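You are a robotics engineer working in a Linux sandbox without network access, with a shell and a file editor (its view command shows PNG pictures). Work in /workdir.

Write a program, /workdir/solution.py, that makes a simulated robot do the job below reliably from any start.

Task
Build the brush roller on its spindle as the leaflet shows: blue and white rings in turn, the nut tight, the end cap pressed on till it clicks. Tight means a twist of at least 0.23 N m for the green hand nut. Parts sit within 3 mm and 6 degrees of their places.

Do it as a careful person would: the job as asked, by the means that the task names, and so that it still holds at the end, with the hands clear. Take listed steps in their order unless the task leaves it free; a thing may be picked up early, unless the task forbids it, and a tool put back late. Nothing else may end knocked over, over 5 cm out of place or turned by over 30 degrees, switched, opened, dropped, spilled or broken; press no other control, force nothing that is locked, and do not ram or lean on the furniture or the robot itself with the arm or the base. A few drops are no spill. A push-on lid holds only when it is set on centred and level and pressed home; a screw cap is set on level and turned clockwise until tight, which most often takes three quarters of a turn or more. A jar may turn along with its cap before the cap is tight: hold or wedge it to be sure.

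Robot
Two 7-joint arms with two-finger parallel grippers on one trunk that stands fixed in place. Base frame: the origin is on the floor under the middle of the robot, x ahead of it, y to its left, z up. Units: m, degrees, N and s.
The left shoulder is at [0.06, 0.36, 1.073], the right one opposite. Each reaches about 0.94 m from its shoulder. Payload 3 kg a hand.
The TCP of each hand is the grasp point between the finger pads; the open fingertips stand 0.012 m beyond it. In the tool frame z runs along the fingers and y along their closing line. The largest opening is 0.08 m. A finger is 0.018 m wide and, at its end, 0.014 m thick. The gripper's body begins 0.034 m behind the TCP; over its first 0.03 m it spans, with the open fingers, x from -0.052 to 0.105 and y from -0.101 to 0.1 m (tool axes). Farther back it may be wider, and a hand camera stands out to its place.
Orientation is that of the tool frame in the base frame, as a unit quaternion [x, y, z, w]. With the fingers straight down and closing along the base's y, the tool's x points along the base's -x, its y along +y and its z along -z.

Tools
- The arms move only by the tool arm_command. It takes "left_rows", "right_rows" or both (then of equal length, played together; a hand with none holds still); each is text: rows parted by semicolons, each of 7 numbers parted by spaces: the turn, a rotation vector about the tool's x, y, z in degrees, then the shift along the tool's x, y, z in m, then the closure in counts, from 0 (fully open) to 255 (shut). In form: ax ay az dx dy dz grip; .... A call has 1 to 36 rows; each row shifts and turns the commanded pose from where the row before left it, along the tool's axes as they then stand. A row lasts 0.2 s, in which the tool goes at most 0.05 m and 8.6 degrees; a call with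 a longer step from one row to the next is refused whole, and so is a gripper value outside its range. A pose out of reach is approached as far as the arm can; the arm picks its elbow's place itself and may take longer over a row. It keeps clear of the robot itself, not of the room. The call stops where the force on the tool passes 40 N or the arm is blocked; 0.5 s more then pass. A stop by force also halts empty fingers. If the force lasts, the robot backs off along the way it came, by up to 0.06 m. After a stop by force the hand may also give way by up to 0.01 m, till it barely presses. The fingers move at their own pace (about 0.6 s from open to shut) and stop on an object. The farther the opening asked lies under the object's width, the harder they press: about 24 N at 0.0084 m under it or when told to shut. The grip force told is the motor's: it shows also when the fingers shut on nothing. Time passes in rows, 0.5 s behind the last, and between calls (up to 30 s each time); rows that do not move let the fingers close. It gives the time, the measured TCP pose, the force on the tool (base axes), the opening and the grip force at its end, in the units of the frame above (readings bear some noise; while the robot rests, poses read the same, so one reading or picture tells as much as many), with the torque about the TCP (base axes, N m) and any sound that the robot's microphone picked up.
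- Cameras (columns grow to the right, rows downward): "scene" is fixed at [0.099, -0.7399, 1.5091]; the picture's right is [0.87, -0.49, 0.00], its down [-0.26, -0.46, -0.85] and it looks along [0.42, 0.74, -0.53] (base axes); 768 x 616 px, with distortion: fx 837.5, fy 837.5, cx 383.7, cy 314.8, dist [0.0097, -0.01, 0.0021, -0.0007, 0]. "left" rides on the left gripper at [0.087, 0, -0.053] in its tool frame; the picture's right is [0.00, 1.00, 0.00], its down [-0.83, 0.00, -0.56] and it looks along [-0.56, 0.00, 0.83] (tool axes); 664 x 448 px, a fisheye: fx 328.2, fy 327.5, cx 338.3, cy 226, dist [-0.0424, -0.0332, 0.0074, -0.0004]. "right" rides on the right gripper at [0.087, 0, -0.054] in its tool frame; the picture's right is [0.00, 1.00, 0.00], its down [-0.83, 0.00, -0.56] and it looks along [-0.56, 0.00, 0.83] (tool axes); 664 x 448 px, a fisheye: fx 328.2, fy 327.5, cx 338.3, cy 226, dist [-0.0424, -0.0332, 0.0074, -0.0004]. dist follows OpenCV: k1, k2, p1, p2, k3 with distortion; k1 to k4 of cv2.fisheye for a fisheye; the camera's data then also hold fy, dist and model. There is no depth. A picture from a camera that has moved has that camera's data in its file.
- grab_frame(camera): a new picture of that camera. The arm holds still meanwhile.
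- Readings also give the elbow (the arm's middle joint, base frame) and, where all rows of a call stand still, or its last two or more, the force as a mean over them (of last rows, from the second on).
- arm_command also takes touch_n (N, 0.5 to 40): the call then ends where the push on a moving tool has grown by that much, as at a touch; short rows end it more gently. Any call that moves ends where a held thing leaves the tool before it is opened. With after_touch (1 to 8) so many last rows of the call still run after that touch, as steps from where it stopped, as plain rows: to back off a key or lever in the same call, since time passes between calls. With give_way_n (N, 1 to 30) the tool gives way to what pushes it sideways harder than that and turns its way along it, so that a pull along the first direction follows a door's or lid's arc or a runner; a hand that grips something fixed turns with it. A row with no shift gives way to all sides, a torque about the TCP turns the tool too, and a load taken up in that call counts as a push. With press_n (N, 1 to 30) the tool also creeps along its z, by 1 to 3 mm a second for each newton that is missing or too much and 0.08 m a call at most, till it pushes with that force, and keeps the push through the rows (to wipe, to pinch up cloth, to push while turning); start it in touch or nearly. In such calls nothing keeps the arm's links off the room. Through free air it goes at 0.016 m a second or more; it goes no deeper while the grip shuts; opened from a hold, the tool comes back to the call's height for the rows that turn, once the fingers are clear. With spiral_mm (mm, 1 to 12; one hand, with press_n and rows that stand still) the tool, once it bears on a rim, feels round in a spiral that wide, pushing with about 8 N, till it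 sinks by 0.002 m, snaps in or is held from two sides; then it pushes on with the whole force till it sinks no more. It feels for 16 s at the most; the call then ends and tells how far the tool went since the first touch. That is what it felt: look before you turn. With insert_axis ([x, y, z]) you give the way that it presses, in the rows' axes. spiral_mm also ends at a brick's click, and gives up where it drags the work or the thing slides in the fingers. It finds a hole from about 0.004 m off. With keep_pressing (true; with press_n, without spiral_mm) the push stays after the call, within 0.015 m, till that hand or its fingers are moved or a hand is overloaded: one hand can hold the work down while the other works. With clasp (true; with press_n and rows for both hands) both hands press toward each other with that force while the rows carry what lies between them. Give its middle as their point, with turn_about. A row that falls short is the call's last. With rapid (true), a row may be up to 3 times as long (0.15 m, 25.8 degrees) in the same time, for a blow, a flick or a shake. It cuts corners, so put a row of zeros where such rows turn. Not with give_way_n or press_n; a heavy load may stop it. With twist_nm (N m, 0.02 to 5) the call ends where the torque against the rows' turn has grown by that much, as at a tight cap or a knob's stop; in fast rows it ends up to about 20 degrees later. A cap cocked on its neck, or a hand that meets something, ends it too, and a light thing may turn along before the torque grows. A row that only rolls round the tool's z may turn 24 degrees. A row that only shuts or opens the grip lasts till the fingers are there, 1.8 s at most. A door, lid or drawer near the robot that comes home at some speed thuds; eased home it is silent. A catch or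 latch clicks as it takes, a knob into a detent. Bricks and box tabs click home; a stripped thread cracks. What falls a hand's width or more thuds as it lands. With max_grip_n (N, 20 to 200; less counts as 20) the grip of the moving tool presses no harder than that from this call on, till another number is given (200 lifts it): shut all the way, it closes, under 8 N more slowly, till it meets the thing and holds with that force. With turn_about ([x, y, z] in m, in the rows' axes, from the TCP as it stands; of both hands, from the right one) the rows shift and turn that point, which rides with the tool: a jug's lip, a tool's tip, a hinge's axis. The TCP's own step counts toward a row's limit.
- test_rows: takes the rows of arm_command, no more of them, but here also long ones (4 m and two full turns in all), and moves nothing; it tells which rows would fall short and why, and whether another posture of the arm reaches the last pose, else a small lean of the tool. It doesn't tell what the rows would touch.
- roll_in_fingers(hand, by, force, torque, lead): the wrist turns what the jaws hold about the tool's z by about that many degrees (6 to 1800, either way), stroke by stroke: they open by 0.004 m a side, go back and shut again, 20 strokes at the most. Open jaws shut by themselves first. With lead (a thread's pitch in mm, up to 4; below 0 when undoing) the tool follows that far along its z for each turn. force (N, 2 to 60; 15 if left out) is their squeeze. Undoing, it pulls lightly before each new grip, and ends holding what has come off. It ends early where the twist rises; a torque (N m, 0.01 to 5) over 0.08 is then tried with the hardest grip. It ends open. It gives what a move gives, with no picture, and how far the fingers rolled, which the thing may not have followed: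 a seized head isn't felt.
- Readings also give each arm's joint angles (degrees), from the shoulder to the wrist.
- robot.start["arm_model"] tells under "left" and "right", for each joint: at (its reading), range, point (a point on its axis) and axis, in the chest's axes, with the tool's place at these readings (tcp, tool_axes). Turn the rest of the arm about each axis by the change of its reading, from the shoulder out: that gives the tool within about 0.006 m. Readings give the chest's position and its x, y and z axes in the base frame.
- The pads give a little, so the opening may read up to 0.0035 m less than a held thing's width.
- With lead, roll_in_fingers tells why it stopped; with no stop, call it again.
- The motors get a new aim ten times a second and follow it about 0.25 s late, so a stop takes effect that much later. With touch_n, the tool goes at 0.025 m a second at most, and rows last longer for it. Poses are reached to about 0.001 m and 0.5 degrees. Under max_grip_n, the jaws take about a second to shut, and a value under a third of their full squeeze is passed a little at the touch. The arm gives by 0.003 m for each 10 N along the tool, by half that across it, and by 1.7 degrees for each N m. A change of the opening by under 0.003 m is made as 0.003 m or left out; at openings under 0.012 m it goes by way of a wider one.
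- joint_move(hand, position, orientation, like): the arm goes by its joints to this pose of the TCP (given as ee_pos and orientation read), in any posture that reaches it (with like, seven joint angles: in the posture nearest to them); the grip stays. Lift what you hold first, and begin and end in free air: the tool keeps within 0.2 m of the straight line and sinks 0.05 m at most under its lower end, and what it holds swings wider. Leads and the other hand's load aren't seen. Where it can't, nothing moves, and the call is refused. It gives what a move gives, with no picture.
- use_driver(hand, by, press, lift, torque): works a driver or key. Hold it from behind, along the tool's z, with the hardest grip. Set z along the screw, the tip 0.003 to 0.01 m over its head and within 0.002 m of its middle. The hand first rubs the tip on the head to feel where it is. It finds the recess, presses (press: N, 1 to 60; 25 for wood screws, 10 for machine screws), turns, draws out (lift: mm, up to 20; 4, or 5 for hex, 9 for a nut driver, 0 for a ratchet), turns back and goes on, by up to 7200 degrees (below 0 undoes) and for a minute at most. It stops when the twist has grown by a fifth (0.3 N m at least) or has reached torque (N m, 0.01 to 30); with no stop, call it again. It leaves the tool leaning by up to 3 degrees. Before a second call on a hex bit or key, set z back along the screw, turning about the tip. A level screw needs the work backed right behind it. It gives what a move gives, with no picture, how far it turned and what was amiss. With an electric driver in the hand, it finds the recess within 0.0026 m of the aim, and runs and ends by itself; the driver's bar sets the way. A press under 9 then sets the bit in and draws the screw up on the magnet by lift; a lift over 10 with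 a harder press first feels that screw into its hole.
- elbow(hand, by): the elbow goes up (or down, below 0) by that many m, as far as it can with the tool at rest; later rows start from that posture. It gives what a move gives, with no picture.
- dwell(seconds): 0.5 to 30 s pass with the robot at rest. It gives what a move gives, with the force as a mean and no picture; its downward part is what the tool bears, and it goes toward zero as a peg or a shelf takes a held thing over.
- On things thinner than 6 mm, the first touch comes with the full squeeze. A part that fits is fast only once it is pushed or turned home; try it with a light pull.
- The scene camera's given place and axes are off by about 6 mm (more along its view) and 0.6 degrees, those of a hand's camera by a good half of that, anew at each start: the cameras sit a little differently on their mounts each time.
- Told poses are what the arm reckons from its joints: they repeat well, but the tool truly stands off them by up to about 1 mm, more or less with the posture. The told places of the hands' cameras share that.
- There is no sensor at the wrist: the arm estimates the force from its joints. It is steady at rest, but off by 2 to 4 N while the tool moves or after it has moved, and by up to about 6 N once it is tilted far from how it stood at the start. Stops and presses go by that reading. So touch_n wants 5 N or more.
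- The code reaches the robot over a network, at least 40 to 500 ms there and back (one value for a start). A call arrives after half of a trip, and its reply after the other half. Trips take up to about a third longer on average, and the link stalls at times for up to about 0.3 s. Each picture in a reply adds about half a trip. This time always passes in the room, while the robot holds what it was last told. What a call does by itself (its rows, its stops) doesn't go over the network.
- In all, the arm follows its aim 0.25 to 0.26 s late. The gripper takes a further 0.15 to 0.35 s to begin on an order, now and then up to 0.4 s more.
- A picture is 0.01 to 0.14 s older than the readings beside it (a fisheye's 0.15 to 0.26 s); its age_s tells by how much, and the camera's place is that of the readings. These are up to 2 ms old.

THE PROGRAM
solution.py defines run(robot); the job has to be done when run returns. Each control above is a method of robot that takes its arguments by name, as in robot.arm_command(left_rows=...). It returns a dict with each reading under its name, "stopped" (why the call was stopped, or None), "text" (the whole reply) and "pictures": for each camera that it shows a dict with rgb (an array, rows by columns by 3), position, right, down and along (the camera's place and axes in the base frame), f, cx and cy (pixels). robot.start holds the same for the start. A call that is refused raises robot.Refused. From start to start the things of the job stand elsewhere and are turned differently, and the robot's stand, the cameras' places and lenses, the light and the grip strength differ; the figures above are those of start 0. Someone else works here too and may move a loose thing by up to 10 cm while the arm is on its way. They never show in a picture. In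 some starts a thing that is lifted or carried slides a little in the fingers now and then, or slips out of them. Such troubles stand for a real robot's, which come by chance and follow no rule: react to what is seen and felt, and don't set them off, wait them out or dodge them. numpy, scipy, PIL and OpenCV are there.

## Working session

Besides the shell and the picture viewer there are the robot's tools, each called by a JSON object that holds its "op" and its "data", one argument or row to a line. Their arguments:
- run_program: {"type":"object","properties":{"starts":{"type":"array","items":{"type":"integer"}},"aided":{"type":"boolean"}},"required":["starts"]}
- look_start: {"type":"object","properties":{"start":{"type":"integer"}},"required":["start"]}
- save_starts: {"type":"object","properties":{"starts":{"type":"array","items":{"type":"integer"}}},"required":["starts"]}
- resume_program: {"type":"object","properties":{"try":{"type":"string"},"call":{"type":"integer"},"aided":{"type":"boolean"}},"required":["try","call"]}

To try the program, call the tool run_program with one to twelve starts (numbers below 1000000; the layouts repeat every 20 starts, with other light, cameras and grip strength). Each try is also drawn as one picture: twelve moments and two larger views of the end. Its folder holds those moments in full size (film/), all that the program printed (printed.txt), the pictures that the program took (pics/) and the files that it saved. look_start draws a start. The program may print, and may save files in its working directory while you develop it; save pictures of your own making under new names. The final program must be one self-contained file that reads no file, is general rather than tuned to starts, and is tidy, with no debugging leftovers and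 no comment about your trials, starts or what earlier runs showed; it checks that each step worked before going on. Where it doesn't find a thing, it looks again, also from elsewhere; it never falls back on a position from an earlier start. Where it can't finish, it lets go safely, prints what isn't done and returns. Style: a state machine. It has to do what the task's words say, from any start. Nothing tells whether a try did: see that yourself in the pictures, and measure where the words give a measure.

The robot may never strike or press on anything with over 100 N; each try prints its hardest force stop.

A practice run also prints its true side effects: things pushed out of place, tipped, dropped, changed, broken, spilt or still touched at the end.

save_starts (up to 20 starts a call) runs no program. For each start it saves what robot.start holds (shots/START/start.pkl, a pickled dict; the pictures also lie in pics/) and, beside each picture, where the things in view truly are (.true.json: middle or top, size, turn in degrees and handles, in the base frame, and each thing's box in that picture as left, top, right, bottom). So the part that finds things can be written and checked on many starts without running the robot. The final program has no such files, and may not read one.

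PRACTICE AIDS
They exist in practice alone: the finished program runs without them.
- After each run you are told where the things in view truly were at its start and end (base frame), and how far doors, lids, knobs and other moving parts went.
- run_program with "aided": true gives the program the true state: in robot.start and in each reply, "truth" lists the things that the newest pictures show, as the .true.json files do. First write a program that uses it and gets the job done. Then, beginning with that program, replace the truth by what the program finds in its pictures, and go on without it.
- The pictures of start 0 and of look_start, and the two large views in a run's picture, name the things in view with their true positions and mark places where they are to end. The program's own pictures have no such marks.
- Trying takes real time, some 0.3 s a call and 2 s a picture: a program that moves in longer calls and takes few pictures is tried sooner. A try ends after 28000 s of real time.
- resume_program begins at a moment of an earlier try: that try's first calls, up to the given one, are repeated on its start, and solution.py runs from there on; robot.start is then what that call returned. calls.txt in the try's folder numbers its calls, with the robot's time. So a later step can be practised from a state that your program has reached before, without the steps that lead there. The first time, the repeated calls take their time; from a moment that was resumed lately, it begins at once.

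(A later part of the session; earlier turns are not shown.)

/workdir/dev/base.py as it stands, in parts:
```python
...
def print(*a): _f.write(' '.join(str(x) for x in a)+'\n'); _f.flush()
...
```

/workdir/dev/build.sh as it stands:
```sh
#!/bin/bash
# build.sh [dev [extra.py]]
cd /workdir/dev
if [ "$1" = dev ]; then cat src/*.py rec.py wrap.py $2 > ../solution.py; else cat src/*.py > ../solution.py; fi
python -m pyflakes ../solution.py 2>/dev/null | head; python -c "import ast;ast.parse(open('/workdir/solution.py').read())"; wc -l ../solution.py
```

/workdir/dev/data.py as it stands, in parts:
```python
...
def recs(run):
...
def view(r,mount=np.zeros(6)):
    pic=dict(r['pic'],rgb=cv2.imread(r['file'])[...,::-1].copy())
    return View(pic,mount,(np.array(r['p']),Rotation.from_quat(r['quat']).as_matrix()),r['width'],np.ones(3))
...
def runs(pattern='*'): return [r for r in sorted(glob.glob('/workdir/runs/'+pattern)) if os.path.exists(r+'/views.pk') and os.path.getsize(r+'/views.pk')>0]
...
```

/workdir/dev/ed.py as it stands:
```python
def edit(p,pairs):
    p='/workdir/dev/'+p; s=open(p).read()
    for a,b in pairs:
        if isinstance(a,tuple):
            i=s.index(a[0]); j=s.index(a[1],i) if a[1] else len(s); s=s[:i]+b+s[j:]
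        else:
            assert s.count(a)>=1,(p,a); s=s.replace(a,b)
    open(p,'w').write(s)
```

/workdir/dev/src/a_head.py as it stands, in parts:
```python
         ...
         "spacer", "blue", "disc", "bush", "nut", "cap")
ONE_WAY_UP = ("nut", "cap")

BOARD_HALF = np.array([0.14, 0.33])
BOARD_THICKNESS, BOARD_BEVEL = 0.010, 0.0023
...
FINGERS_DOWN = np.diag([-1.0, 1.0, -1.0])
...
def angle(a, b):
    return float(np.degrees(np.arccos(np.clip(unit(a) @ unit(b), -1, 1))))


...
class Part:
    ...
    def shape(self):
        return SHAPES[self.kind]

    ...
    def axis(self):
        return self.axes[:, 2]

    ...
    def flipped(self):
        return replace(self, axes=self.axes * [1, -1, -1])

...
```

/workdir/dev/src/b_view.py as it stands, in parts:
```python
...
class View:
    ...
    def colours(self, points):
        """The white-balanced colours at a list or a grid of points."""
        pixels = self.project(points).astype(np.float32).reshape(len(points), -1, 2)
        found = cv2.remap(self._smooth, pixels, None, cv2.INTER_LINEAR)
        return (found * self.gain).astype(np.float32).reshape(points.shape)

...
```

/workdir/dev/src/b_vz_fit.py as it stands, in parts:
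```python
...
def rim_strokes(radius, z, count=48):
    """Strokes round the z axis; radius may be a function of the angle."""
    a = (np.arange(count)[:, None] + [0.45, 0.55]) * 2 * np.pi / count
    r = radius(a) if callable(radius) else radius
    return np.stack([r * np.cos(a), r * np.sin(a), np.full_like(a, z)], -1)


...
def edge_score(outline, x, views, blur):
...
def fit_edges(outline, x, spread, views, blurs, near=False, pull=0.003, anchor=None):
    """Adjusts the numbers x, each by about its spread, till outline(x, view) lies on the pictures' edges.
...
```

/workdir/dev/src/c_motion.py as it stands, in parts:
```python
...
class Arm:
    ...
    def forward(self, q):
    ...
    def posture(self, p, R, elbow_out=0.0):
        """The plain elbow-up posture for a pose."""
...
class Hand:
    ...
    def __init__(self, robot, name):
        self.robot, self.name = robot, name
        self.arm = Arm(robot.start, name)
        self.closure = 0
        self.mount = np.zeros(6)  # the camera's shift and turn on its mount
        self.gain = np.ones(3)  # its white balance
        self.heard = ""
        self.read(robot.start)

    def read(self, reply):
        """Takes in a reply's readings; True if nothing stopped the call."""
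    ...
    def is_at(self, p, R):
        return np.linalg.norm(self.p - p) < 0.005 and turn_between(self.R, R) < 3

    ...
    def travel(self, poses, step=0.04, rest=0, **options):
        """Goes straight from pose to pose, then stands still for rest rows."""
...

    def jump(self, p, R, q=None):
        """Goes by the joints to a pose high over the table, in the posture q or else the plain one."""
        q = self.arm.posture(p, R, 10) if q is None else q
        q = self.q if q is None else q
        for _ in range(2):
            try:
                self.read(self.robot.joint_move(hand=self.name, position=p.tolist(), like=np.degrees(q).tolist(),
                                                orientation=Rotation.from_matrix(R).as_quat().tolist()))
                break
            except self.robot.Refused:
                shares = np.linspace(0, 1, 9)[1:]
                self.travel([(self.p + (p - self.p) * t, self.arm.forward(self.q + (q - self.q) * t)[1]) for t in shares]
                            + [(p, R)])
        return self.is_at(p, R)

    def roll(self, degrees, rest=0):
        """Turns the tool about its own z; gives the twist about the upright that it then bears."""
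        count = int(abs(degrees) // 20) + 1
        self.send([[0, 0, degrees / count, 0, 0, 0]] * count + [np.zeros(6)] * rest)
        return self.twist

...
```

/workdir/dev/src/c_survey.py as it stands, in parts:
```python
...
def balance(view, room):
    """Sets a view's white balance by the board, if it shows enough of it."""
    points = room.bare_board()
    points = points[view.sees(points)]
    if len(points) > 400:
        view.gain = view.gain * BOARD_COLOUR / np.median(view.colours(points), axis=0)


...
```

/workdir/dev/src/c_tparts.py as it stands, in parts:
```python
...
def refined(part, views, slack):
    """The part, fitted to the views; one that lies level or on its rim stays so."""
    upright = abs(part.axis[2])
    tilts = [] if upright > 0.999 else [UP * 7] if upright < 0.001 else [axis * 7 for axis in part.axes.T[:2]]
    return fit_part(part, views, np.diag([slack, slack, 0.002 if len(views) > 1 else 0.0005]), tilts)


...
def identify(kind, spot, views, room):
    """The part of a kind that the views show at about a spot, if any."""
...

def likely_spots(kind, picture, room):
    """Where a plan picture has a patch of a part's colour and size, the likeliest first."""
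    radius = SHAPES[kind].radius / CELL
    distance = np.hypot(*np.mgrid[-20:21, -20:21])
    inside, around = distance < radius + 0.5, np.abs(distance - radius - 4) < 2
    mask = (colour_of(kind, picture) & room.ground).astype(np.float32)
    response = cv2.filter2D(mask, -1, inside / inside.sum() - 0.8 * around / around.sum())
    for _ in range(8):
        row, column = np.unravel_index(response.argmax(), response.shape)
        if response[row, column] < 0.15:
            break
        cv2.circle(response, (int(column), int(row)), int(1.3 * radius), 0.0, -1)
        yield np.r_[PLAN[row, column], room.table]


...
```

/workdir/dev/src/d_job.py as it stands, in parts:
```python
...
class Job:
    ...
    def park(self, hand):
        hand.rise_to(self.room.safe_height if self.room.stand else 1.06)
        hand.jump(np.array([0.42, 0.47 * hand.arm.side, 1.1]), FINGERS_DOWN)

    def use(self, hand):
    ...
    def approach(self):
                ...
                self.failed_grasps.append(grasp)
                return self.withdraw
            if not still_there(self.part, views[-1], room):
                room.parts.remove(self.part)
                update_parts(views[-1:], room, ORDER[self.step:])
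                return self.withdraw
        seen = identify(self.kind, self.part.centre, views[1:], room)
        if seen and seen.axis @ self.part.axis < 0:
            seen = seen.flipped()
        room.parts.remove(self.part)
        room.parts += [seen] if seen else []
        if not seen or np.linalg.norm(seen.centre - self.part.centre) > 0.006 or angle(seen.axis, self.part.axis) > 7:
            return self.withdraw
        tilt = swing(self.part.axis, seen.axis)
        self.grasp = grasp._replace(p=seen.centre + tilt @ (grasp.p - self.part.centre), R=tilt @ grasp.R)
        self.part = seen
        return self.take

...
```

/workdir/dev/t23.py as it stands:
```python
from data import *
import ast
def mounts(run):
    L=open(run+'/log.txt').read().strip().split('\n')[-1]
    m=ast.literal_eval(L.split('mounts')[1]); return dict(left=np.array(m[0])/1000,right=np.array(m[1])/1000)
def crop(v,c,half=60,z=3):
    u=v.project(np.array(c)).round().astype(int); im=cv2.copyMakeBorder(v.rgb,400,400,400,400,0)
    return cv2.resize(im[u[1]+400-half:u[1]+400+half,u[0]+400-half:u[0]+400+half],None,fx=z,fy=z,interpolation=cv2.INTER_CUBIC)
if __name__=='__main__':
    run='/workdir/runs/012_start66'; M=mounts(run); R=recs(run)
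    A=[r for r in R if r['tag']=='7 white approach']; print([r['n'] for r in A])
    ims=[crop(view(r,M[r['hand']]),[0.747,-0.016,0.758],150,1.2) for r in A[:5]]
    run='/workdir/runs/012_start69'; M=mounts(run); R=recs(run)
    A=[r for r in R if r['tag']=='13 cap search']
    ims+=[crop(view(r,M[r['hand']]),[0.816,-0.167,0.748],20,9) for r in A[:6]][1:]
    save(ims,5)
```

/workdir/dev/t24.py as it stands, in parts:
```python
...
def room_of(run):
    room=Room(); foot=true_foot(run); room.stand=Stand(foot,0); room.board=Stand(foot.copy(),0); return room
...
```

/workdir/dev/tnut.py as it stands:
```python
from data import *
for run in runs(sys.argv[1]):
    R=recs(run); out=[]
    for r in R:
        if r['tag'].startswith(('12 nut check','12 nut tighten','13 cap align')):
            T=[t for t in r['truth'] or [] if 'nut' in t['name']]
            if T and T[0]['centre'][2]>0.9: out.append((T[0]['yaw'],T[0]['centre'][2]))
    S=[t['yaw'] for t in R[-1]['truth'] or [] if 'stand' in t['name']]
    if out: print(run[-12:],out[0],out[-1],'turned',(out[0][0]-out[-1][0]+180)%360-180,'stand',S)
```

View /workdir/dev/v.png

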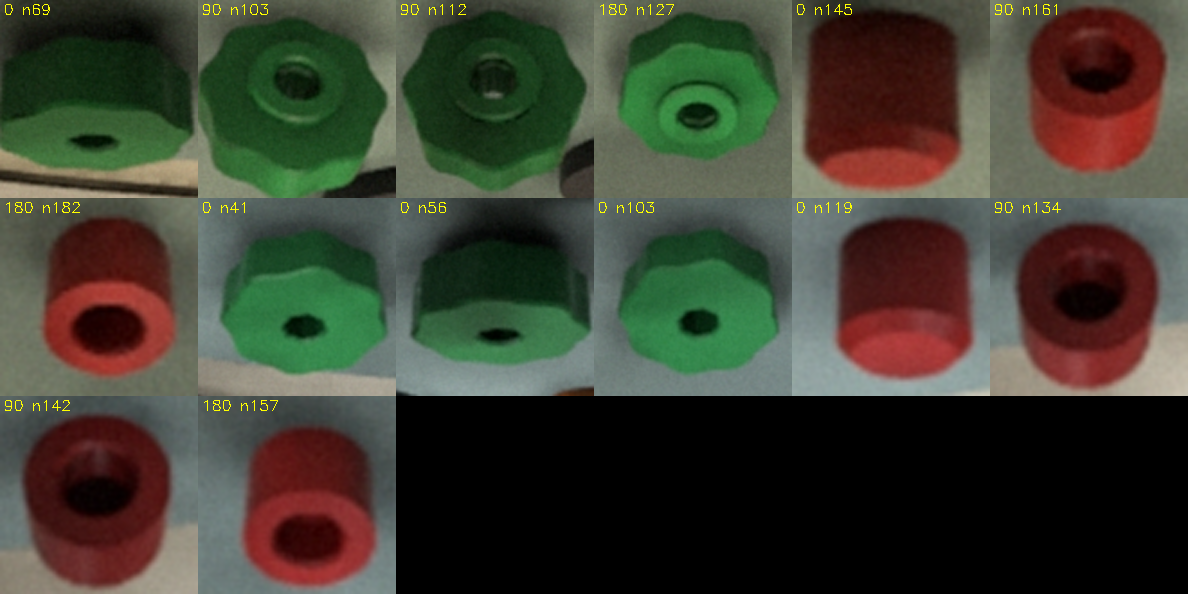

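```bash
cd /workdir/dev && cat > t30.py <<'EOF'
from t23 import *
from t24 import room_of
MARK={'nut':float(sys.argv[2]) if len(sys.argv)>2 else 0.0078,'cap':0.0045}
def ring(part,views):
    views=[v for v in views if angle(v.origin-part.centre,-part.axis)<70]
    if not views: return None
    def outline(x,view):
        return part.centre+x+rim_strokes(MARK[part.kind],-part.shape.height/2)@part.axes.T, np.ones(48)
    return fit_edges(outline,np.zeros(3),[0.0007]*3,views,(1.2,0.7))
for run in runs(sys.argv[1]):
    try: M=mounts(run)
    except Exception: continue
    R=recs(run); room=room_of(run); gain={'left':np.ones(3),'right':np.ones(3)}; group=[]
    for r in R:
        i,k,s=r['tag'].split()
        if s!='approach' or k not in('nut','cap'): group=[]; continue
        v=view(r,M[r['hand']]); balance(v,room)
        if r['p'][2]>1.0: group=[]
        group.append(v)
        if len(group)==3:
            T=[t for t in r['truth'] if k in t['name']]
            if not T: continue
            t=T[0]; p=identify(k,np.array(t['centre']),group[1:],room)
            if not p: print('none'); continue
            if p.axis@(v.origin-p.centre)<0: p=p.flipped()
            f=refined(p.flipped(),group[1:],0.002)
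            a=ring(f,group[1:]); b=ring(f,group[2:])
            print(run[-11:],k,r['n'],'tilt',t['tilt'],f'view {angle(v.origin-p.centre,p.axis):.0f} q {p.quality:.2f} flipped {f.quality:.2f}',a and f'{a[1]:.2f} {(a[0]*1000).round(1)}',b and f'{b[1]:.2f}')
EOF
python t30.py '01[24]*'; python t30.py '009*'
```

```text
012_start43 nut 353 tilt 0 view 49 q 0.50 flipped 0.41 0.20 [ 0.9 -0.2  2.2] 0.26
012_start43 cap 400 tilt 0 view 42 q 0.59 flipped 0.60 0.25 [0.2 1.6 0.1] 0.32
012_start57 nut 344 tilt 0 view 41 q 0.53 flipped 0.43 0.15 [ 1.3 -0.3  0.1] 0.15
012_start57 cap 390 tilt 0 view 18 q 0.61 flipped 0.64 0.30 [ 0.5 -3.4  1. ] 0.30
012_start66 nut 447 tilt 0 view 43 q 0.54 flipped 0.44 0.13 [ 1.4 -0.2  0.1] 0.15
012_start66 cap 493 tilt 0 view 43 q 0.64 flipped 0.65 0.31 [2.2 0.9 1.4] 0.34
012_start69 nut 388 tilt 0 view 43 q 0.53 flipped 0.43 0.14 [ 1.3 -0.   0.2] 0.15
012_start69 nut 409 tilt 0 view 43 q 0.52 flipped 0.43 0.17 [1.6 0.1 2.4] 0.15
012_start69 cap 455 tilt 0 view 18 q 0.56 flipped 0.59 0.29 [-2.7 -2.6  0.9] 0.28
012_start71 nut 367 tilt 0 view 23 q 0.51 flipped 0.47 0.17 [1.5 2.4 0.6] 0.19
012_start71 cap 428 tilt 0 view 18 q 0.56 flipped 0.59 0.28 [-2.  -3.2  0.8] 0.28
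012_start79 nut 355 tilt 0 view 26 q 0.51 flipped 0.45 0.16 [-2.2 -0.7  0.7] 0.16
012_start79 cap 407 tilt 0 view 26 q 0.59 flipped 0.61 0.29 [-3.   0.2  1.4] 0.30
014_start20 nut 69 tilt 0 view 67 q 0.50 flipped 0.40 0.24 [ 0.6  1.  -0.6] 0.32
014_start20 nut 103 tilt 90 view 34 q 0.47 flipped 0.47 0.22 [-0.6 -0.   0.3] 0.27
014_start20 nut 112 tilt 90 view 28 q 0.47 flipped 0.48 0.24 [-0.1  0.1  0.4] 0.27
014_start20 nut 127 tilt 180 view 42 q 0.47 flipped 0.50 0.32 [-1.9  0.8 -1.9] 0.31
014_start20 cap 145 tilt 0 view 67 q 0.61 flipped 0.59 0.32 [1.5 0.4 1.2] 0.34
014_start20 cap 161 tilt 90 view 34 q 0.63 flipped 0.65 0.43 [ 0.4 -0.5  0.4] 0.45
014_start20 cap 182 tilt 180 view 43 q 0.57 flipped 0.59 0.65 [-0.2 -0.1 -0.5] 0.63
014_start43 nut 41 tilt 0 view 48 q 0.51 flipped 0.42 0.20 [ 1.  -0.3  1.8] 0.25
014_start43 nut 56 tilt 0 view 65 q 0.49 flipped 0.39 0.24 [ 0.7 -0.  -0.2] 0.32
014_start43 nut 88 tilt 90 view 28 q 0.50 flipped 0.44 0.20 [ 2.1  0.6 -1.6] 0.15
014_start43 nut 103 tilt 0 view 43 q 0.50 flipped 0.42 0.14 [1.1 0.3 0.1] 0.16
014_start43 cap 119 tilt 0 view 60 q 0.62 flipped 0.61 0.30 [ 1.5 -0.2  1.4] 0.34
014_start43 cap 134 tilt 90 view 23 q 0.64 flipped 0.64 0.40 [0.  0.1 0.5] 0.41
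014_start43 cap 142 tilt 90 view 24 q 0.63 flipped 0.63 0.40 [-0.2  0.   0.4] 0.42
014_start43 cap 157 tilt 180 view 42 q 0.59 flipped 0.61 0.58 [-0.2 -0.1 -0.6] 0.55
009_start12 nut 380 tilt 0 view 42 q 0.52 flipped 0.43 0.15 [ 1.2 -0.4  0.3] 0.16
009_start12 cap 423 tilt 0 view 42 q 0.61 flipped 0.63 0.29 [2.2 0.5 1.5] 0.31
009_start20 nut 343 tilt 0 view 43 q 0.48 flipped 0.39 0.15 [ 1.1 -0.3  0. ] 0.17
009_start20 cap 387 tilt 0 view 35 q 0.60 flipped 0.62 0.29 [2.3 1.2 1.5] 0.32
```

```bash
cd /workdir/dev && cat > t30.py <<'EOF'
from t23 import *
from t24 import room_of
def ring(part,views,r,z):
    return edge_score(lambda _,view:(part.centre+rim_strokes(r,z)@part.axes.T, np.ones(48)),None,views,0.7)
def dark(part,views):
    out=[]
    for v in views:
        c=lambda s:np.median(v.colours(part.centre+rim_strokes(part.shape.radius*s,-part.shape.height/2,16)[:,0]@part.axes.T).max(-1))
        out.append(c(0.25)/c(0.72))
    return np.round(out,2)
for run in runs('009*')+runs('01[24]*'):
    try: M=mounts(run)
    except Exception: continue
    R=recs(run); room=room_of(run); gain={'left':np.ones(3),'right':np.ones(3)}; group=[]
    for r in R:
        i,k,s=r['tag'].split()
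        if s!='approach' or k not in('nut','cap'): group=[]; continue
        v=view(r,M[r['hand']]); balance(v,room)
        if r['p'][2]>1.0: group=[]
        group.append(v)
        if len(group)==3:
            T=[t for t in r['truth'] if k in t['name']]
            if not T: continue
            t=T[0]; p=identify(k,np.array(t['centre']),group[1:],room)
            if not p: print('none'); continue
            if p.axis@(v.origin-p.centre)<0: p=p.flipped()
            f=refined(p.flipped(),group[1:],0.002)
            print(k,run[-11:],r['n'],'tilt',t['tilt'],f'view {angle(v.origin-p.centre,p.axis):.0f} q {p.quality:.2f} flipped {f.quality:.2f}',
              dark(f,group[1:]) if k=='cap' else np.round([ring(f,group[2:],rr,-0.0075) for rr in np.arange(0.0066,0.0095,0.0004)],2))
EOF
python t30.py | sort
```

```text
cap 009_start12 423 tilt 0 view 42 q 0.61 flipped 0.63 [1.02 1.03]
cap 009_start20 387 tilt 0 view 35 q 0.60 flipped 0.62 [1.04 1.02]
cap 012_start43 400 tilt 0 view 42 q 0.59 flipped 0.60 [1.02 1.  ]
cap 012_start57 390 tilt 0 view 18 q 0.61 flipped 0.64 [1.02 1.01]
cap 012_start66 493 tilt 0 view 43 q 0.64 flipped 0.65 [1.02 1.  ]
cap 012_start69 455 tilt 0 view 18 q 0.56 flipped 0.59 [1.03 1.03]
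cap 012_start71 428 tilt 0 view 18 q 0.56 flipped 0.59 [1.03 1.02]
cap 012_start79 407 tilt 0 view 26 q 0.59 flipped 0.61 [1.03 1.02]
cap 014_start20 145 tilt 0 view 67 q 0.61 flipped 0.59 [1.04 1.03]
cap 014_start20 161 tilt 90 view 34 q 0.63 flipped 0.65 [0.8  0.63]
cap 014_start20 182 tilt 180 view 43 q 0.57 flipped 0.59 [0.31 0.27]
cap 014_start43 119 tilt 0 view 60 q 0.62 flipped 0.61 [1.04 1.12]
cap 014_start43 134 tilt 90 view 23 q 0.64 flipped 0.64 [0.79 0.48]
cap 014_start43 142 tilt 90 view 24 q 0.63 flipped 0.63 [0.87 0.55]
cap 014_start43 157 tilt 180 view 42 q 0.59 flipped 0.61 [0.38 0.37]
nut 009_start12 380 tilt 0 view 42 q 0.52 flipped 0.43 [0.19 0.18 0.15 0.11 0.09 0.06 0.05 0.05]
nut 009_start20 343 tilt 0 view 43 q 0.48 flipped 0.39 [0.18 0.19 0.17 0.14 0.11 0.07 0.05 0.05]
nut 012_start43 353 tilt 0 view 49 q 0.50 flipped 0.41 [0.12 0.14 0.15 0.15 0.14 0.12 0.11 0.1 ]
nut 012_start57 344 tilt 0 view 41 q 0.53 flipped 0.43 [0.16 0.16 0.15 0.12 0.09 0.06 0.05 0.05]
nut 012_start66 447 tilt 0 view 43 q 0.54 flipped 0.44 [0.16 0.16 0.15 0.13 0.1  0.07 0.05 0.04]
nut 012_start69 388 tilt 0 view 43 q 0.53 flipped 0.43 [0.17 0.16 0.14 0.11 0.09 0.06 0.05 0.05]
nut 012_start69 409 tilt 0 view 43 q 0.52 flipped 0.43 [0.17 0.16 0.14 0.11 0.08 0.06 0.05 0.04]
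nut 012_start71 367 tilt 0 view 23 q 0.51 flipped 0.47 [0.09 0.07 0.06 0.06 0.06 0.06 0.06 0.06]
nut 012_start79 355 tilt 0 view 26 q 0.51 flipped 0.45 [0.1  0.07 0.05 0.05 0.05 0.05 0.04 0.04]
nut 014_start20 103 tilt 90 view 34 q 0.47 flipped 0.47 [0.07 0.1  0.13 0.2  0.24 0.22 0.21 0.22]
nut 014_start20 112 tilt 90 view 28 q 0.47 flipped 0.48 [0.08 0.1  0.12 0.18 0.23 0.2  0.21 0.22]
nut 014_start20 127 tilt 180 view 42 q 0.47 flipped 0.50 [0.05 0.06 0.1  0.17 0.23 0.24 0.24 0.23]
nut 014_start20 69 tilt 0 view 67 q 0.50 flipped 0.40 [0.3  0.3  0.29 0.27 0.26 0.26 0.26 0.25]
nut 014_start43 103 tilt 0 view 43 q 0.50 flipped 0.42 [0.17 0.16 0.15 0.13 0.1  0.08 0.06 0.06]
nut 014_start43 41 tilt 0 view 48 q 0.51 flipped 0.42 [0.13 0.15 0.15 0.15 0.14 0.13 0.12 0.11]
nut 014_start43 56 tilt 0 view 65 q 0.49 flipped 0.39 [0.32 0.33 0.33 0.32 0.31 0.28 0.25 0.22]
nut 014_start43 88 tilt 90 view 28 q 0.50 flipped 0.44 [0.13 0.1  0.08 0.08 0.06 0.06 0.07 0.06]
```

```bash
cd /workdir/dev && python - <<'EOF'
from ed import edit
edit('src/c_motion.py',[
(("    def jump(self, p, R, q=None):","    def roll(self"),'''    def joint_move(self, p, R, q):
        """False if the robot finds no way."""
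        try:
            self.read(self.robot.joint_move(hand=self.name, position=p.tolist(), like=np.degrees(q).tolist(),
                                            orientation=Rotation.from_matrix(R).as_quat().tolist()))
        except self.robot.Refused:
            return False
        return True

    def jump(self, p, R, q=None):
        """Goes by the joints to a pose high over the table, in the posture q or else the plain one."""
        q = self.arm.posture(p, R, 10) if q is None else q
        q = self.q if q is None else q
        if not self.joint_move(p, R, q):
            shares = np.linspace(0, 1, 9)[1:]
            self.travel([(self.p + (p - self.p) * t, self.arm.forward(self.q + (q - self.q) * t)[1]) for t in shares] + [(p, R)])
            if not self.joint_move(p, R, q) and not self.is_at(p, R):
                self.joint_move(*self.parking, self.arm.posture(*self.parking, 10))
                self.joint_move(p, R, q)
        return self.is_at(p, R)

'''),
("        self.closure = 0\n","        self.parking = np.array([0.42, 0.52 * self.arm.side, 1.1]), FINGERS_DOWN\n        self.closure = 0\n"),
])
edit('src/d_job.py',[
("        hand.jump(np.array([0.42, 0.47 * hand.arm.side, 1.1]), FINGERS_DOWN)\n","        hand.jump(*hand.parking)\n"),
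("""            seen = seen.flipped()
""","""            seen = seen.flipped()
        if seen and self.kind in ONE_WAY_UP:
            seen = true_way_round(seen, views[1:])
"""),
])
edit('src/c_tparts.py',[
("def likely_spots(",'''def true_way_round(part, views):
    """A nut or cap turned as close views show it: its underside has a boss or a dark socket, its top is plain."""
    view = views[-1]
    slant = angle(view.origin - part.centre, part.axis)
    if abs(slant - 90) < 18:
        return part
    facing = part if slant < 90 else part.flipped()
    top, underside = (refined(pose, views, 0.002) for pose in (facing, facing.flipped()))

    def ring(radius):
        return underside.centre + rim_strokes(radius, -part.shape.height / 2) @ underside.axes.T

    if part.kind == "cap":
        middle, rim = (np.median(view.colours(ring(radius)[:, 0]).max(-1)) for radius in (0.002, 0.006))
        return underside if middle < 0.82 * rim else top
    boss = edge_score(lambda *_: (ring(NUT_BOSS), np.ones(48)), None, [view], 0.7)
    return underside if underside.quality + boss / 2 > top.quality + 0.065 else top


def likely_spots('''),
])
edit('src/a_head.py',[('ONE_WAY_UP = ("nut", "cap")\n','ONE_WAY_UP = ("nut", "cap")\nNUT_BOSS = 0.0088\n')])
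EOF
cat > t30.py <<'EOF'
from t23 import *
from t24 import room_of
for run in sum([runs(a) for a in sys.argv[1:]],[]):
    try: M=mounts(run)
    except Exception: continue
    R=recs(run); room=room_of(run); group=[]; out=[]
    for r in R:
        i,k,s=r['tag'].split()
        if s!='approach' or k not in('nut','cap'): group=[]; continue
        v=view(r,M[r['hand']]); balance(v,room)
        if r['p'][2]>1.0: group=[]
        group.append(v)
        if len(group)==3:
            T=[t for t in r['truth'] if k in t['name']]
            if not T: continue
            t=T[0]; p=identify(k,np.array(t['centre']),group[1:],room)
            if not p: print('none'); continue
            f=true_way_round(p,group[1:])
            out.append(f"{k} {t['tilt']}->{f.tilt:.0f}/{angle(v.origin-f.centre,f.axis):.0f} {((f.centre-t['centre'])*1000).round()}")
    print(run[-11:],'; '.join(out))
EOF
python t30.py '009*' '01[24]*'
```

```text
009_start12 nut 0->0/42 [-1. -0.  0.]; cap 0->0/42 [-1. -0. -0.]
009_start20 nut 0->0/43 [-1.  0. -0.]; cap 0->0/35 [ 1.  1. -1.]
012_start43 nut 0->0/49 [ 1.  0. -1.]; cap 0->0/42 [ 0. -0. -2.]
012_start57 nut 0->0/41 [ 0. -1.  1.]; cap 0->0/18 [ 0. -2.  1.]
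012_start66 nut 0->0/43 [-0.  0. -2.]; cap 0->0/43 [-0.  0. -2.]
012_start69 nut 0->0/43 [-0. -1.  0.]; nut 0->0/43 [ 0. -0. -0.]; cap 0->0/18 [-0.  0.  1.]
012_start71 nut 0->0/23 [-0.  1.  1.]; cap 0->0/18 [-0.  0.  0.]
012_start79 nut 0->0/26 [-1.  1.  1.]; cap 0->0/26 [-0.  1.  1.]
014_start20 nut 0->0/67 [ 1. -1.  0.]; nut 90->90/145 [-0. -1. -0.]; nut 90->90/151 [-0.  0. -1.]; nut 180->180/137 [-1.  1. -0.]; cap 0->0/67 [ 1. -1.  0.]; cap 90->90/146 [-1.  2.  0.]; cap 180->180/138 [-2.  1.  1.]
014_start43 nut 0->0/48 [0. 1. 0.]; nut 0->0/65 [-0.  1.  1.]; nut 90->90/28 [-1.  1.  1.]; nut 0->0/43 [0. 2. 0.]; cap 0->0/60 [1. 1. 0.]; cap 90->90/157 [-1.  1.  1.]; cap 90->90/156 [-1.  1.  1.]; cap 180->180/138 [-0.  1.  1.]
014_start66 
```

```bash
cd /workdir/dev && ./build.sh dev
```

```text
1842 ../solution.py
```

{"op": "run_program", "data": {
  "starts": [69,66,107,109,111,117],
  "aided": true
}}

```text
start 69: the program ran to its end; ended at 950 s after 472 calls; force stops 0; side effects: none; picture: runs/015_start69/film.png
truly, at the start (base frame, m): yellow drive cog middle [0.678, 0.287, 0.756], turned 103.0 degrees; stiff blue brush ring middle [0.468, 0.196, 0.748], turned -121.0 degrees; orange spacer middle [0.611, 0.138, 0.756], turned -18.0 degrees; soft white brush ring middle [0.535, -0.053, 0.758], turned -84.0 degrees; orange spacer middle [0.59, 0.194, 0.756], turned 151.0 degrees; stiff blue brush ring middle [0.475, 0.299, 0.753], turned -46.0 degrees; orange spacer middle [0.545, -0.215, 0.756], turned 83.0 degrees; soft white brush ring middle [0.612, -0.18, 0.758], turned 127.0 degrees; orange spacer middle [0.729, -0.203, 0.756], turned -4.0 degrees; stiff blue brush ring middle [0.763, 0.228, 0.758], turned -24.0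 degrees; black guard disc middle [0.64, -0.09, 0.754], turned -90.0 degrees; brass bush middle [0.694, 0.19, 0.756], turned 6.0 degrees; green hand nut middle [0.753, -0.087, 0.757], turned -176.0 degrees; red end cap middle [0.79, -0.131, 0.747], turned 66.0 degrees; spindle stand middle [0.64, 0.035, 0.861], turned -90.0 degrees; scrubber roller kit board middle [0.64, 0.035, 0.745], turned -90.0 degrees
truly, at the end (base frame, m): yellow drive cog middle [0.64, 0.035, 0.792], turned 89.0 degrees; stiff blue brush ring middle [0.64, 0.035, 0.861], turned -152.0 degrees; orange spacer middle [0.64, 0.035, 0.875], turned 1.0 degrees; soft white brush ring middle [0.641, 0.035, 0.834], turned -91.0 degrees; orange spacer middle [0.64, 0.035, 0.82], turned 149.0 degrees; stiff blue brush ring middle [0.64, 0.035, 0.806], turned -91.0 degrees; orange spacer middle [0.64, 0.034, 0.903], turned 103.0 degrees; soft white brush ring middle [0.64, 0.034, 0.889], turned 149.0 degrees; orange spacer middle [0.641, 0.035, 0.847], turned -5.0 degrees; stiff blue brush ring middle [0.64, 0.035, 0.917], turned -32.0 degrees; black guard disc middle [0.64, 0.035, 0.929], turned -90.0 degrees; brass bush middle [0.64, 0.035, 0.943], turned -27.0 degrees; green hand nut middle [0.64, 0.035, 0.956], turned -173.0 degrees; red end cap middle [0.64, 0.035, 0.972], turned 6.0 degrees
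Step 1: the yellow drive cog is on.
Step 2: the blue brush ring is on.
Step 3: the orange spacer is on.
Step 4: the white brush ring is on.
Step 5: the orange spacer is on.
Step 6: the blue brush ring is on.
Step 7: the orange spacer is on.
Step 8: the white brush ring is on.
Step 9: the orange spacer is on.
Step 10: the blue brush ring is on.
Step 11: the black guard disc is on.
The brass bush slipped from the fingers.
Step 12: the brass bush is on.
Step 13: the green hand nut is on.
Step 14: the red end cap is on.
The brush roller is built.

start 66: the program ran to its end; ended at 865 s after 454 calls; force stops 0; side effects: none; picture: runs/015_start66/film.png
truly, at the start (base frame, m): yellow drive cog middle [0.66, 0.271, 0.756], turned -79.0 degrees; stiff blue brush ring middle [0.546, 0.219, 0.758], turned 14.0 degrees; orange spacer middle [0.474, 0.103, 0.746], turned -113.0 degrees; soft white brush ring middle [0.747, -0.016, 0.758], turned -12.0 degrees; orange spacer middle [0.774, 0.063, 0.756], turned -94.0 degrees; stiff blue brush ring middle [0.736, 0.236, 0.758], turned 171.0 degrees; orange spacer middle [0.552, -0.305, 0.756], turned -90.0 degrees; soft white brush ring middle [0.546, -0.185, 0.758], turned -81.0 degrees; orange spacer middle [0.664, -0.115, 0.756], turned 55.0 degrees; stiff blue brush ring middle [0.563, 0.107, 0.758], turned 142.0 degrees; black guard disc middle [0.746, -0.193, 0.754], turned 130.0 degrees; brass bush middle [0.711, 0.146, 0.756], turned -147.0 degrees; green hand nut middle [0.662, -0.204, 0.757], turned -114.0 degrees; red end cap middle [0.57, -0.112, 0.757], turned -101.0 degrees; spindle stand middle [0.64, -0.015, 0.861], turned -90.0 degrees; scrubber roller kit board middle [0.64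, -0.015, 0.745], turned -90.0 degrees
truly, at the end (base frame, m): yellow drive cog middle [0.639, -0.014, 0.792], turned -91.0 degrees; stiff blue brush ring middle [0.639, -0.014, 0.806], turned 29.0 degrees; orange spacer middle [0.639, -0.014, 0.875], turned -135.0 degrees; soft white brush ring middle [0.639, -0.014, 0.834], turned 149.0 degrees; orange spacer middle [0.639, -0.014, 0.82], turned -114.0 degrees; stiff blue brush ring middle [0.639, -0.014, 0.917], turned 149.0 degrees; orange spacer middle [0.639, -0.014, 0.903], turned -71.0 degrees; soft white brush ring middle [0.639, -0.014, 0.889], turned -91.0 degrees; orange spacer middle [0.639, -0.014, 0.847], turned 15.0 degrees; stiff blue brush ring middle [0.639, -0.014, 0.861], turned 149.0 degrees; black guard disc middle [0.639, -0.014, 0.929], turned 149.0 degrees; brass bush middle [0.639, -0.014, 0.943], turned -170.0 degrees; green hand nut middle [0.639, -0.014, 0.956], turned -136.0 degrees; red end cap middle [0.639, -0.014, 0.972], turned -102.0 degrees
Step 1: the yellow drive cog is on.
Step 2: the blue brush ring is on.
Step 3: the orange spacer is on.
Step 4: the white brush ring is on.
Step 5: the orange spacer is on.
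Step 6: the blue brush ring is on.
Step 7: the orange spacer is on.
Step 8: the white brush ring is on.
Step 9: the orange spacer is on.
Step 10: the blue brush ring is on.
Step 11: the black guard disc is on.
Step 12: the brass bush is on.
Step 13: the green hand nut is on.
Step 14: the red end cap is on.
The brush roller is built.

start 107: the program ran to its end; ended at 829 s after 431 calls; force stops 0; side effects: none; picture: runs/015_start107/film.png
truly, at the start (base frame, m): yellow drive cog middle [0.774, 0.15, 0.756], turned 102.0 degrees; stiff blue brush ring middle [0.631, 0.145, 0.758], turned 10.0 degrees; orange spacer middle [0.671, 0.356, 0.756], turned -85.0 degrees; soft white brush ring middle [0.751, -0.197, 0.758], turned 21.0 degrees; orange spacer middle [0.729, 0.301, 0.756], turned 24.0 degrees; stiff blue brush ring middle [0.525, 0.34, 0.758], turned -150.0 degrees; orange spacer middle [0.549, -0.199, 0.756], turned 141.0 degrees; soft white brush ring middle [0.541, -0.105, 0.758], turned 71.0 degrees; orange spacer middle [0.654, -0.217, 0.756], turned 123.0 degrees; stiff blue brush ring middle [0.671, 0.231, 0.758], turned -95.0 degrees; black guard disc middle [0.64, -0.09, 0.754], turned -90.0 degrees; brass bush middle [0.471, 0.139, 0.746], turned 12.0 degrees; green hand nut middle [0.711, -0.122, 0.757], turned -24.0 degrees; red end cap middle [0.731, 0.027, 0.757], turned -81.0 degrees; spindle stand middle [0.64, 0.035, 0.861], turned -90.0 degrees; scrubber roller kit board middle [0.64, 0.035, 0.745], turned -90.0 degrees
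truly, at the end (base frame, m): yellow drive cog middle [0.64, 0.035, 0.792], turned 89.0 degrees; stiff blue brush ring middle [0.639, 0.035, 0.806], turned 29.0 degrees; orange spacer middle [0.64, 0.035, 0.903], turned -105.0 degrees; soft white brush ring middle [0.64, 0.035, 0.889], turned 30.0 degrees; orange spacer middle [0.639, 0.035, 0.82], turned 4.0 degrees; stiff blue brush ring middle [0.64, 0.035, 0.861], turned -149.0 degrees; orange spacer middle [0.639, 0.035, 0.875], turned 161.0 degrees; soft white brush ring middle [0.64, 0.035, 0.834], turned 90.0 degrees; orange spacer middle [0.639, 0.035, 0.847], turned 143.0 degrees; stiff blue brush ring middle [0.64, 0.034, 0.917], turned -90.0 degrees; black guard disc middle [0.64, 0.034, 0.929], turned -90.0 degrees; brass bush middle [0.64, 0.035, 0.943], turned 12.0 degrees; green hand nut middle [0.64, 0.035, 0.956], turned -39.0 degrees; red end cap middle [0.64, 0.035, 0.973], turned -102.0 degrees
Step 1: the yellow drive cog is on.
Step 2: the blue brush ring is on.
Step 3: the orange spacer is on.
Step 4: the white brush ring is on.
Step 5: the orange spacer is on.
Step 6: the blue brush ring is on.
Step 7: the orange spacer is on.
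Step 8: the white brush ring is on.
Step 9: the orange spacer is on.
Step 10: the blue brush ring is on.
Step 11: the black guard disc is on.
Step 12: the brass bush is on.
Step 13: the green hand nut is on.
Step 14: the red end cap is on.
The brush roller is built.

start 109: the program ran to its end; ended at 802 s after 471 calls; force stops 0; side effects: none; picture: runs/015_start109/film.png
truly, at the start (base frame, m): yellow drive cog middle [0.678, 0.287, 0.756], turned 103.0 degrees; stiff blue brush ring middle [0.468, 0.196, 0.748], turned -121.0 degrees; orange spacer middle [0.611, 0.138, 0.756], turned -18.0 degrees; soft white brush ring middle [0.535, -0.053, 0.758], turned -84.0 degrees; orange spacer middle [0.59, 0.194, 0.756], turned 151.0 degrees; stiff blue brush ring middle [0.475, 0.299, 0.753], turned -46.0 degrees; orange spacer middle [0.545, -0.215, 0.756], turned 84.0 degrees; soft white brush ring middle [0.612, -0.18, 0.758], turned 127.0 degrees; orange spacer middle [0.729, -0.203, 0.756], turned -4.0 degrees; stiff blue brush ring middle [0.763, 0.228, 0.758], turned -23.0 degrees; black guard disc middle [0.64, -0.09, 0.754], turned -90.0 degrees; brass bush middle [0.694, 0.19, 0.756], turned 6.0 degrees; green hand nut middle [0.753, -0.087, 0.757], turned -176.0 degrees; red end cap middle [0.79, -0.131, 0.747], turned 66.0 degrees; spindle stand middle [0.64, 0.035, 0.861], turned -90.0 degrees; orange towel middle [0.842, -0.419, 0.763], its own corners [[0.818, -0.463, 0.743], [0.951, -0.534, 0.751], [0.955, -0.469, 0.765], [0.705, -0.408, 0.743]], 26% lying open
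truly, at the end (base frame, m): yellow drive cog middle [0.64, 0.035, 0.792], turned 89.0 degrees; stiff blue brush ring middle [0.64, 0.035, 0.861], turned -151.0 degrees; orange spacer middle [0.64, 0.035, 0.82], turned -19.0 degrees; soft white brush ring middle [0.64, 0.035, 0.834], turned -91.0 degrees; orange spacer middle [0.64, 0.035, 0.875], turned 150.0 degrees; stiff blue brush ring middle [0.64, 0.035, 0.806], turned -91.0 degrees; orange spacer middle [0.64, 0.035, 0.847], turned 103.0 degrees; soft white brush ring middle [0.64, 0.035, 0.889], turned 149.0 degrees; orange spacer middle [0.64, 0.034, 0.903], turned 20.0 degrees; stiff blue brush ring middle [0.64, 0.035, 0.917], turned -31.0 degrees; black guard disc middle [0.641, 0.035, 0.929], turned -91.0 degrees; brass bush middle [0.641, 0.035, 0.943], turned -15.0 degrees; green hand nut middle [0.64, 0.035, 0.956], turned 160.0 degrees; red end cap middle [0.64, 0.035, 0.972], turned 85.0 degrees
Step 1: the yellow drive cog is on.
Step 2: the blue brush ring is on.
Step 3: the orange spacer is on.
Step 4: the white brush ring is on.
Step 5: the orange spacer is on.
Step 6: the blue brush ring is on.
Step 7: the orange spacer is on.
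Step 8: the white brush ring is on.
Step 9: the orange spacer is on.
Step 10: the blue brush ring is on.
Step 11: the black guard disc is on.
Step 12: the brass bush is on.
Step 13: the green hand nut is on.
Step 14: the red end cap is on.
The brush roller is built.

start 111: the program ran to its end; ended at 929 s after 493 calls; force stops 0; side effects: none; picture: runs/015_start111/film.png
truly, at the start (base frame, m): yellow drive cog middle [0.479, 0.348, 0.751], turned 1.0 degrees; stiff blue brush ring middle [0.683, 0.358, 0.758], turned 171.0 degrees; orange spacer middle [0.514, 0.281, 0.756], turned -44.0 degrees; soft white brush ring middle [0.687, -0.249, 0.758], turned -139.0 degrees; orange spacer middle [0.76, 0.135, 0.756], turned 68.0 degrees; stiff blue brush ring middle [0.758, 0.269, 0.758], turned 177.0 degrees; orange spacer middle [0.73, -0.139, 0.756], turned 70.0 degrees; soft white brush ring middle [0.568, -0.123, 0.758], turned 32.0 degrees; orange spacer middle [0.544, 0.0, 0.756], turned 31.0 degrees; stiff blue brush ring middle [0.676, 0.268, 0.758], turned -5.0 degrees; black guard disc middle [0.658, -0.104, 0.754], turned 16.0 degrees; brass bush middle [0.551, 0.166, 0.756], turned 53.0 degrees; green hand nut middle [0.76, 0.039, 0.757], turned 148.0 degrees; red end cap middle [0.789, -0.11, 0.747], turned 129.0 degrees; spindle stand middle [0.64, 0.035, 0.861], turned -90.0 degrees; scrubber roller kit board middle [0.64, 0.035, 0.745], turned -90.0 degrees
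truly, at the end (base frame, m): yellow drive cog middle [0.639, 0.035, 0.792], turned -31.0 degrees; stiff blue brush ring middle [0.64, 0.035, 0.806], turned 150.0 degrees; orange spacer middle [0.639, 0.035, 0.903], turned -64.0 degrees; soft white brush ring middle [0.64, 0.035, 0.834], turned -90.0 degrees; orange spacer middle [0.64, 0.035, 0.82], turned 69.0 degrees; stiff blue brush ring middle [0.639, 0.035, 0.861], turned 150.0 degrees; orange spacer middle [0.64, 0.035, 0.847], turned 90.0 degrees; soft white brush ring middle [0.64, 0.035, 0.889], turned 30.0 degrees; orange spacer middle [0.639, 0.034, 0.875], turned 27.0 degrees; stiff blue brush ring middle [0.639, 0.035, 0.917], turned -30.0 degrees; black guard disc middle [0.639, 0.035, 0.929], turned 30.0 degrees; brass bush middle [0.64, 0.035, 0.943], turned 52.0 degrees; green hand nut middle [0.64, 0.035, 0.956], turned -5.0 degrees; red end cap middle [0.64, 0.035, 0.972], turned 148.0 degrees
Step 1: the yellow drive cog is on.
Step 2: the blue brush ring is on.
Step 3: the orange spacer is on.
Step 4: the white brush ring is on.
Step 5: the orange spacer is on.
Step 6: the blue brush ring is on.
Step 7: the orange spacer is on.
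Step 8: the white brush ring is on.
Step 9: the orange spacer is on.
Step 10: the blue brush ring is on.
Step 11: the black guard disc is on.
Step 12: the brass bush is on.
Step 13: the green hand nut is on.
Step 14: the red end cap is on.
The brush roller is built.

start 117: the program ran to its end; ended at 836 s after 452 calls; force stops 0; side effects: none; picture: runs/015_start117/film.png
truly, at the start (base frame, m): yellow drive cog middle [0.555, 0.179, 0.756], turned -155.0 degrees; stiff blue brush ring middle [0.642, 0.334, 0.758], turned -26.0 degrees; orange spacer middle [0.713, 0.316, 0.756], turned 70.0 degrees; soft white brush ring middle [0.584, 0.076, 0.758], turned -171.0 degrees; orange spacer middle [0.724, 0.385, 0.756], turned -96.0 degrees; stiff blue brush ring middle [0.803, 0.156, 0.758], turned -94.0 degrees; orange spacer middle [0.789, -0.151, 0.756], turned -169.0 degrees; soft white brush ring middle [0.628, -0.147, 0.758], turned 2.0 degrees; orange spacer middle [0.732, -0.194, 0.756], turned -42.0 degrees; stiff blue brush ring middle [0.801, 0.307, 0.758], turned 95.0 degrees; black guard disc middle [0.674, -0.047, 0.754], turned -91.0 degrees; brass bush middle [0.739, 0.26, 0.756], turned -58.0 degrees; green hand nut middle [0.706, -0.115, 0.757], turned -1.0 degrees; red end cap middle [0.793, 0.039, 0.757], turned 136.0 degrees; spindle stand middle [0.69, 0.085, 0.861], turned -90.0 degrees; scrubber roller kit board middle [0.69, 0.085, 0.745], turned -90.0 degrees
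truly, at the end (base frame, m): yellow drive cog middle [0.691, 0.086, 0.792], turned -152.0 degrees; stiff blue brush ring middle [0.691, 0.086, 0.917], turned -32.0 degrees; orange spacer middle [0.691, 0.086, 0.847], turned 57.0 degrees; soft white brush ring middle [0.691, 0.086, 0.834], turned -32.0 degrees; orange spacer middle [0.691, 0.086, 0.903], turned -118.0 degrees; stiff blue brush ring middle [0.691, 0.087, 0.806], turned -92.0 degrees; orange spacer middle [0.691, 0.086, 0.875], turned -13.0 degrees; soft white brush ring middle [0.691, 0.086, 0.889], turned 148.0 degrees; orange spacer middle [0.692, 0.086, 0.82], turned 140.0 degrees; stiff blue brush ring middle [0.69, 0.086, 0.861], turned 89.0 degrees; black guard disc middle [0.691, 0.086, 0.929], turned 29.0 degrees; brass bush middle [0.69, 0.086, 0.943], turned -79.0 degrees; green hand nut middle [0.691, 0.086, 0.956], turned 101.0 degrees; red end cap middle [0.793, 0.039, 0.757], turned 136.0 degrees
Step 1: the yellow drive cog is on.
Step 2: the blue brush ring is on.
Step 3: the orange spacer is on.
Step 4: the white brush ring is on.
Step 5: the orange spacer is on.
Step 6: the blue brush ring is on.
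Step 7: the orange spacer is on.
Step 8: the white brush ring is on.
Step 9: the orange spacer is on.
Step 10: the blue brush ring is on.
Step 11: the black guard disc is on.
The brass bush slipped from the fingers.
Step 12: the brass bush is on.
Step 13: the green hand nut is on.
Giving up after repeated attempts to choose.
Not done: red end cap.
```

```bash
cd /workdir/dev; python sumlog.py '015*' | cut -c1-600; python tnut.py '015*'
```

```text
## 015_start107 runs 431 t 829.1 mounts [[3.5, 0.2, -7.5, 1.2, -5.0, -3.9], [-0.4, 0.1, 0.3, -0.9, -0.7, -0.7]]
   12 nut A thread [#357 touch 0.985] [#358 sank 0.9697] release check tighten [#375 torque 0.9596] release check
   13 cap A B press_cap [#424 touch 0.9937] [snap] check
   min {'find_stand': (0.41, 'cog'), 'identify': (0.42, 'cog'), 'fit_part': (0.42, 'white'), 'fit_spindle': (0.36, 'bush'), 'find_on_spindle': (0.3, 'white'), 'like': (0.7, 'white')} proud [-0.2, -0.7, -0.7, -1.7, -1.5, -0.3, -1.5, -1.1, -0.8, -0.9, -2.3, -0.7, 5.4, 6.0, -2.0, 1.4, 1.3]
## 015_start109 runs 471 t 801.9 mounts [[-5.2, -2.2, 4.8, -3.5, 2.9, 2.7], [0.0, 4.7, -7.8, 4.1, -1.1, 1.2]]
   0 cog A thread [#50 touch 0.9492] [#51 sank 0.9388] release check
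   2 spacer choose approach (still_there none) withdraw A B
   12 nut A B tighten [#385 torque 0.9603] release check
   13 cap choose approach withdraw choose approach take withdraw shift A thread [#460 touch 0.9842] [#461 sank 0.9778] [snap] release check press_cap check
   min {'find_stand': (0.42, 'cog'), 'identify': (0.44, 'white'), 'fit_part': (0.45, 'blue'), 'fit_spindle': (0.32, 'blue'), 'find_on_spindle': (0.32, 'white'), 'like': (0.71, 'white')} proud [-1.0, 0.0, -0.5, -2.0, 0.1, -1.2, 0.1, -1.9, -0.9, -1.1, 0.2, -0.7, 7.1, 7.8, -0.7, 0.3, 0.5]
## 015_start111 runs 493 t 928.6 mounts [[1.5, 0.2, 6.3, 0.0, 1.6, -4.0], [-1.9, -1.3, -0.9, 0.2, -5.4, -1.8]]
   4 spacer choose approach (still_there none) withdraw choose approach (still_there none) withdraw A B
   10 disc A thread [#319 touch 0.9501] [#320 sank 0.9389] release check
   12 nut A B tighten [#388 torque 0.9597] release check
   13 cap choose approach withdraw choose approach withdraw choose approach withdraw choose approach take withdraw shift choose approach choose approach withdraw A B press_cap [#486 touch 0.9929] [snap] check
   min {'find_stand': (0.37, 'cog'), 'identify': (0.44, 'cog'), 'fit_part': (0.42, 'cog'), 'fit_spindle': (0.31, 'cog'), 'find_on_spindle': (0.32, 'white'), 'like': (0.78, 'white')} proud [-0.6, 0.8, 0.6, -0.2, -0.5, -1.0, 0.1, -0.6, -1.2, -1.6, -0.7, -0.4, 7.5, 7.5, -0.2, 1.8, 0.4]
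## 015_start117 runs 452 t 836.5 mounts [[1.4, -1.7, -3.1, 3.9, 1.9, -2.7], [-0.6, -0.4, 9.8, -7.6, -7.7, -3.6]]
   1 blue A thread [#75 touch 0.9533] release check
   3 white A thread [#127 touch 0.9437] release check
   4 spacer choose approach (still_there none) withdraw A B
   7 white A thread [#237 touch 0.9492] [#238 sank 0.9386] release check
   10 disc A thread [#315 touch 0.9495] [#316 sank 0.9391] release check
   11 bush choose approach take withdraw [#333 LEFT 0.8497] lost check (find_on_spindle none) (find_on_spindle none) (find_on_spindle none) A thread [#363 touch 0.9858] [#364 sank 0.9507] release check
   12 nut A thread [#390 touch 0.9713] release check tighten [#407 torque 0.9606] release check
   13 cap choose approach choose approach choose approach choose approach choose approach choose approach choose approach choose approach choose approach choose approach choose approach choose approach choose approach choose approach choose approach choose approach choose approach choose approach choose approach choose approach choose approach choose approach choose approach choose approach choose
   min {'find_stand': (0.4, 'cog'), 'identify': (0.42, 'white'), 'fit_part': (0.33, 'disc'), 'fit_spindle': (0.3, 'spacer'), 'find_on_spindle': (0.3, 'white'), 'like': (0.77, 'white')} proud [0.0, 0.8, 0.6, 0.2, 0.5, -1.3, -0.5, -0.3, -0.3, -0.7, -1.0, -1.1, 6.9, 7.0, -0.6]
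## 015_start66 runs 454 t 865.2 mounts [[2.8, -3.9, 3.1, -0.3, 0.9, -1.3], [0.5, -0.4, 4.1, -3.1, 3.3, -1.1]]
   0 cog choose approach (still_there none) withdraw A thread [#57 touch 0.9505] [#58 sank 0.9384] release check
   3 white A thread [#134 touch 0.9496] [#135 sank 0.8987] release check
   4 spacer A thread [#160 touch 0.9472] [#161 sank 0.9375] release check
   12 nut A B tighten [#384 torque 0.9565] release check
   13 cap A thread [#443 touch 0.9824] [#444 sank 0.9756] [snap] release check press_cap check
   min {'find_stand': (0.38, 'cog'), 'identify': (0.45, 'cog'), 'fit_part': (0.42, 'white'), 'fit_spindle': (0.3, 'bush'), 'find_on_spindle': (0.34, 'white'), 'like': (0.51, 'bush')} proud [-0.3, 1.6, 0.1, -1.1, -0.9, 1.0, -0.4, -2.5, -1.6, 0.2, -1.2, 1.7, 6.1, 5.8, -1.5, -0.4, -0.3]
## 015_start69 runs 472 t 949.6 mounts [[-4.0, -2.1, -6.3, -0.8, 4.8, 0.0], [0.9, -0.8, -6.8, -7.1, -0.5, 6.8]]
   11 bush choose approach take withdraw [#323 LEFT 0.9079] lost check (find_on_spindle none) (find_on_spindle none) (find_on_spindle none) A B
   12 nut A thread [#379 touch 0.9849] [#380 sank 0.9697] release check tighten [#397 torque 0.9615] release check
   13 cap choose approach withdraw choose approach withdraw A B press_cap [#465 touch 0.9932] [snap] check
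   min {'find_stand': (0.39, 'cog'), 'identify': (0.44, 'cog'), 'fit_part': (0.42, 'white'), 'fit_spindle': (0.33, 'spacer'), 'find_on_spindle': (0.3, 'white'), 'like': (0.76, 'white')} proud [-0.9, -0.2, 0.1, -0.1, -0.4, -0.5, -1.1, -1.6, -1.8, -1.3, -1.5, -1.1, 6.3, 6.8, -1.2, 0.7, -0.5]
015_start107 (-5.0, 0.964) (-39.0, 0.956) turned 34.0 stand [-90.0]
015_start109 (-156.0, 0.964) (160.0, 0.956) turned 44.0 stand [-91.0]
015_start111 (27.0, 0.964) (-5.0, 0.956) turned 32.0 stand [-91.0]
015_start117 (148.0, 0.964) (101.0, 0.956) turned 47.0 stand [-91.0]
/015_start66 (-95.0, 0.964) (-136.0, 0.956) turned 41.0 stand [-91.0]
/015_start69 (-136.0, 0.964) (-173.0, 0.956) turned 37.0 stand [-91.0]
```

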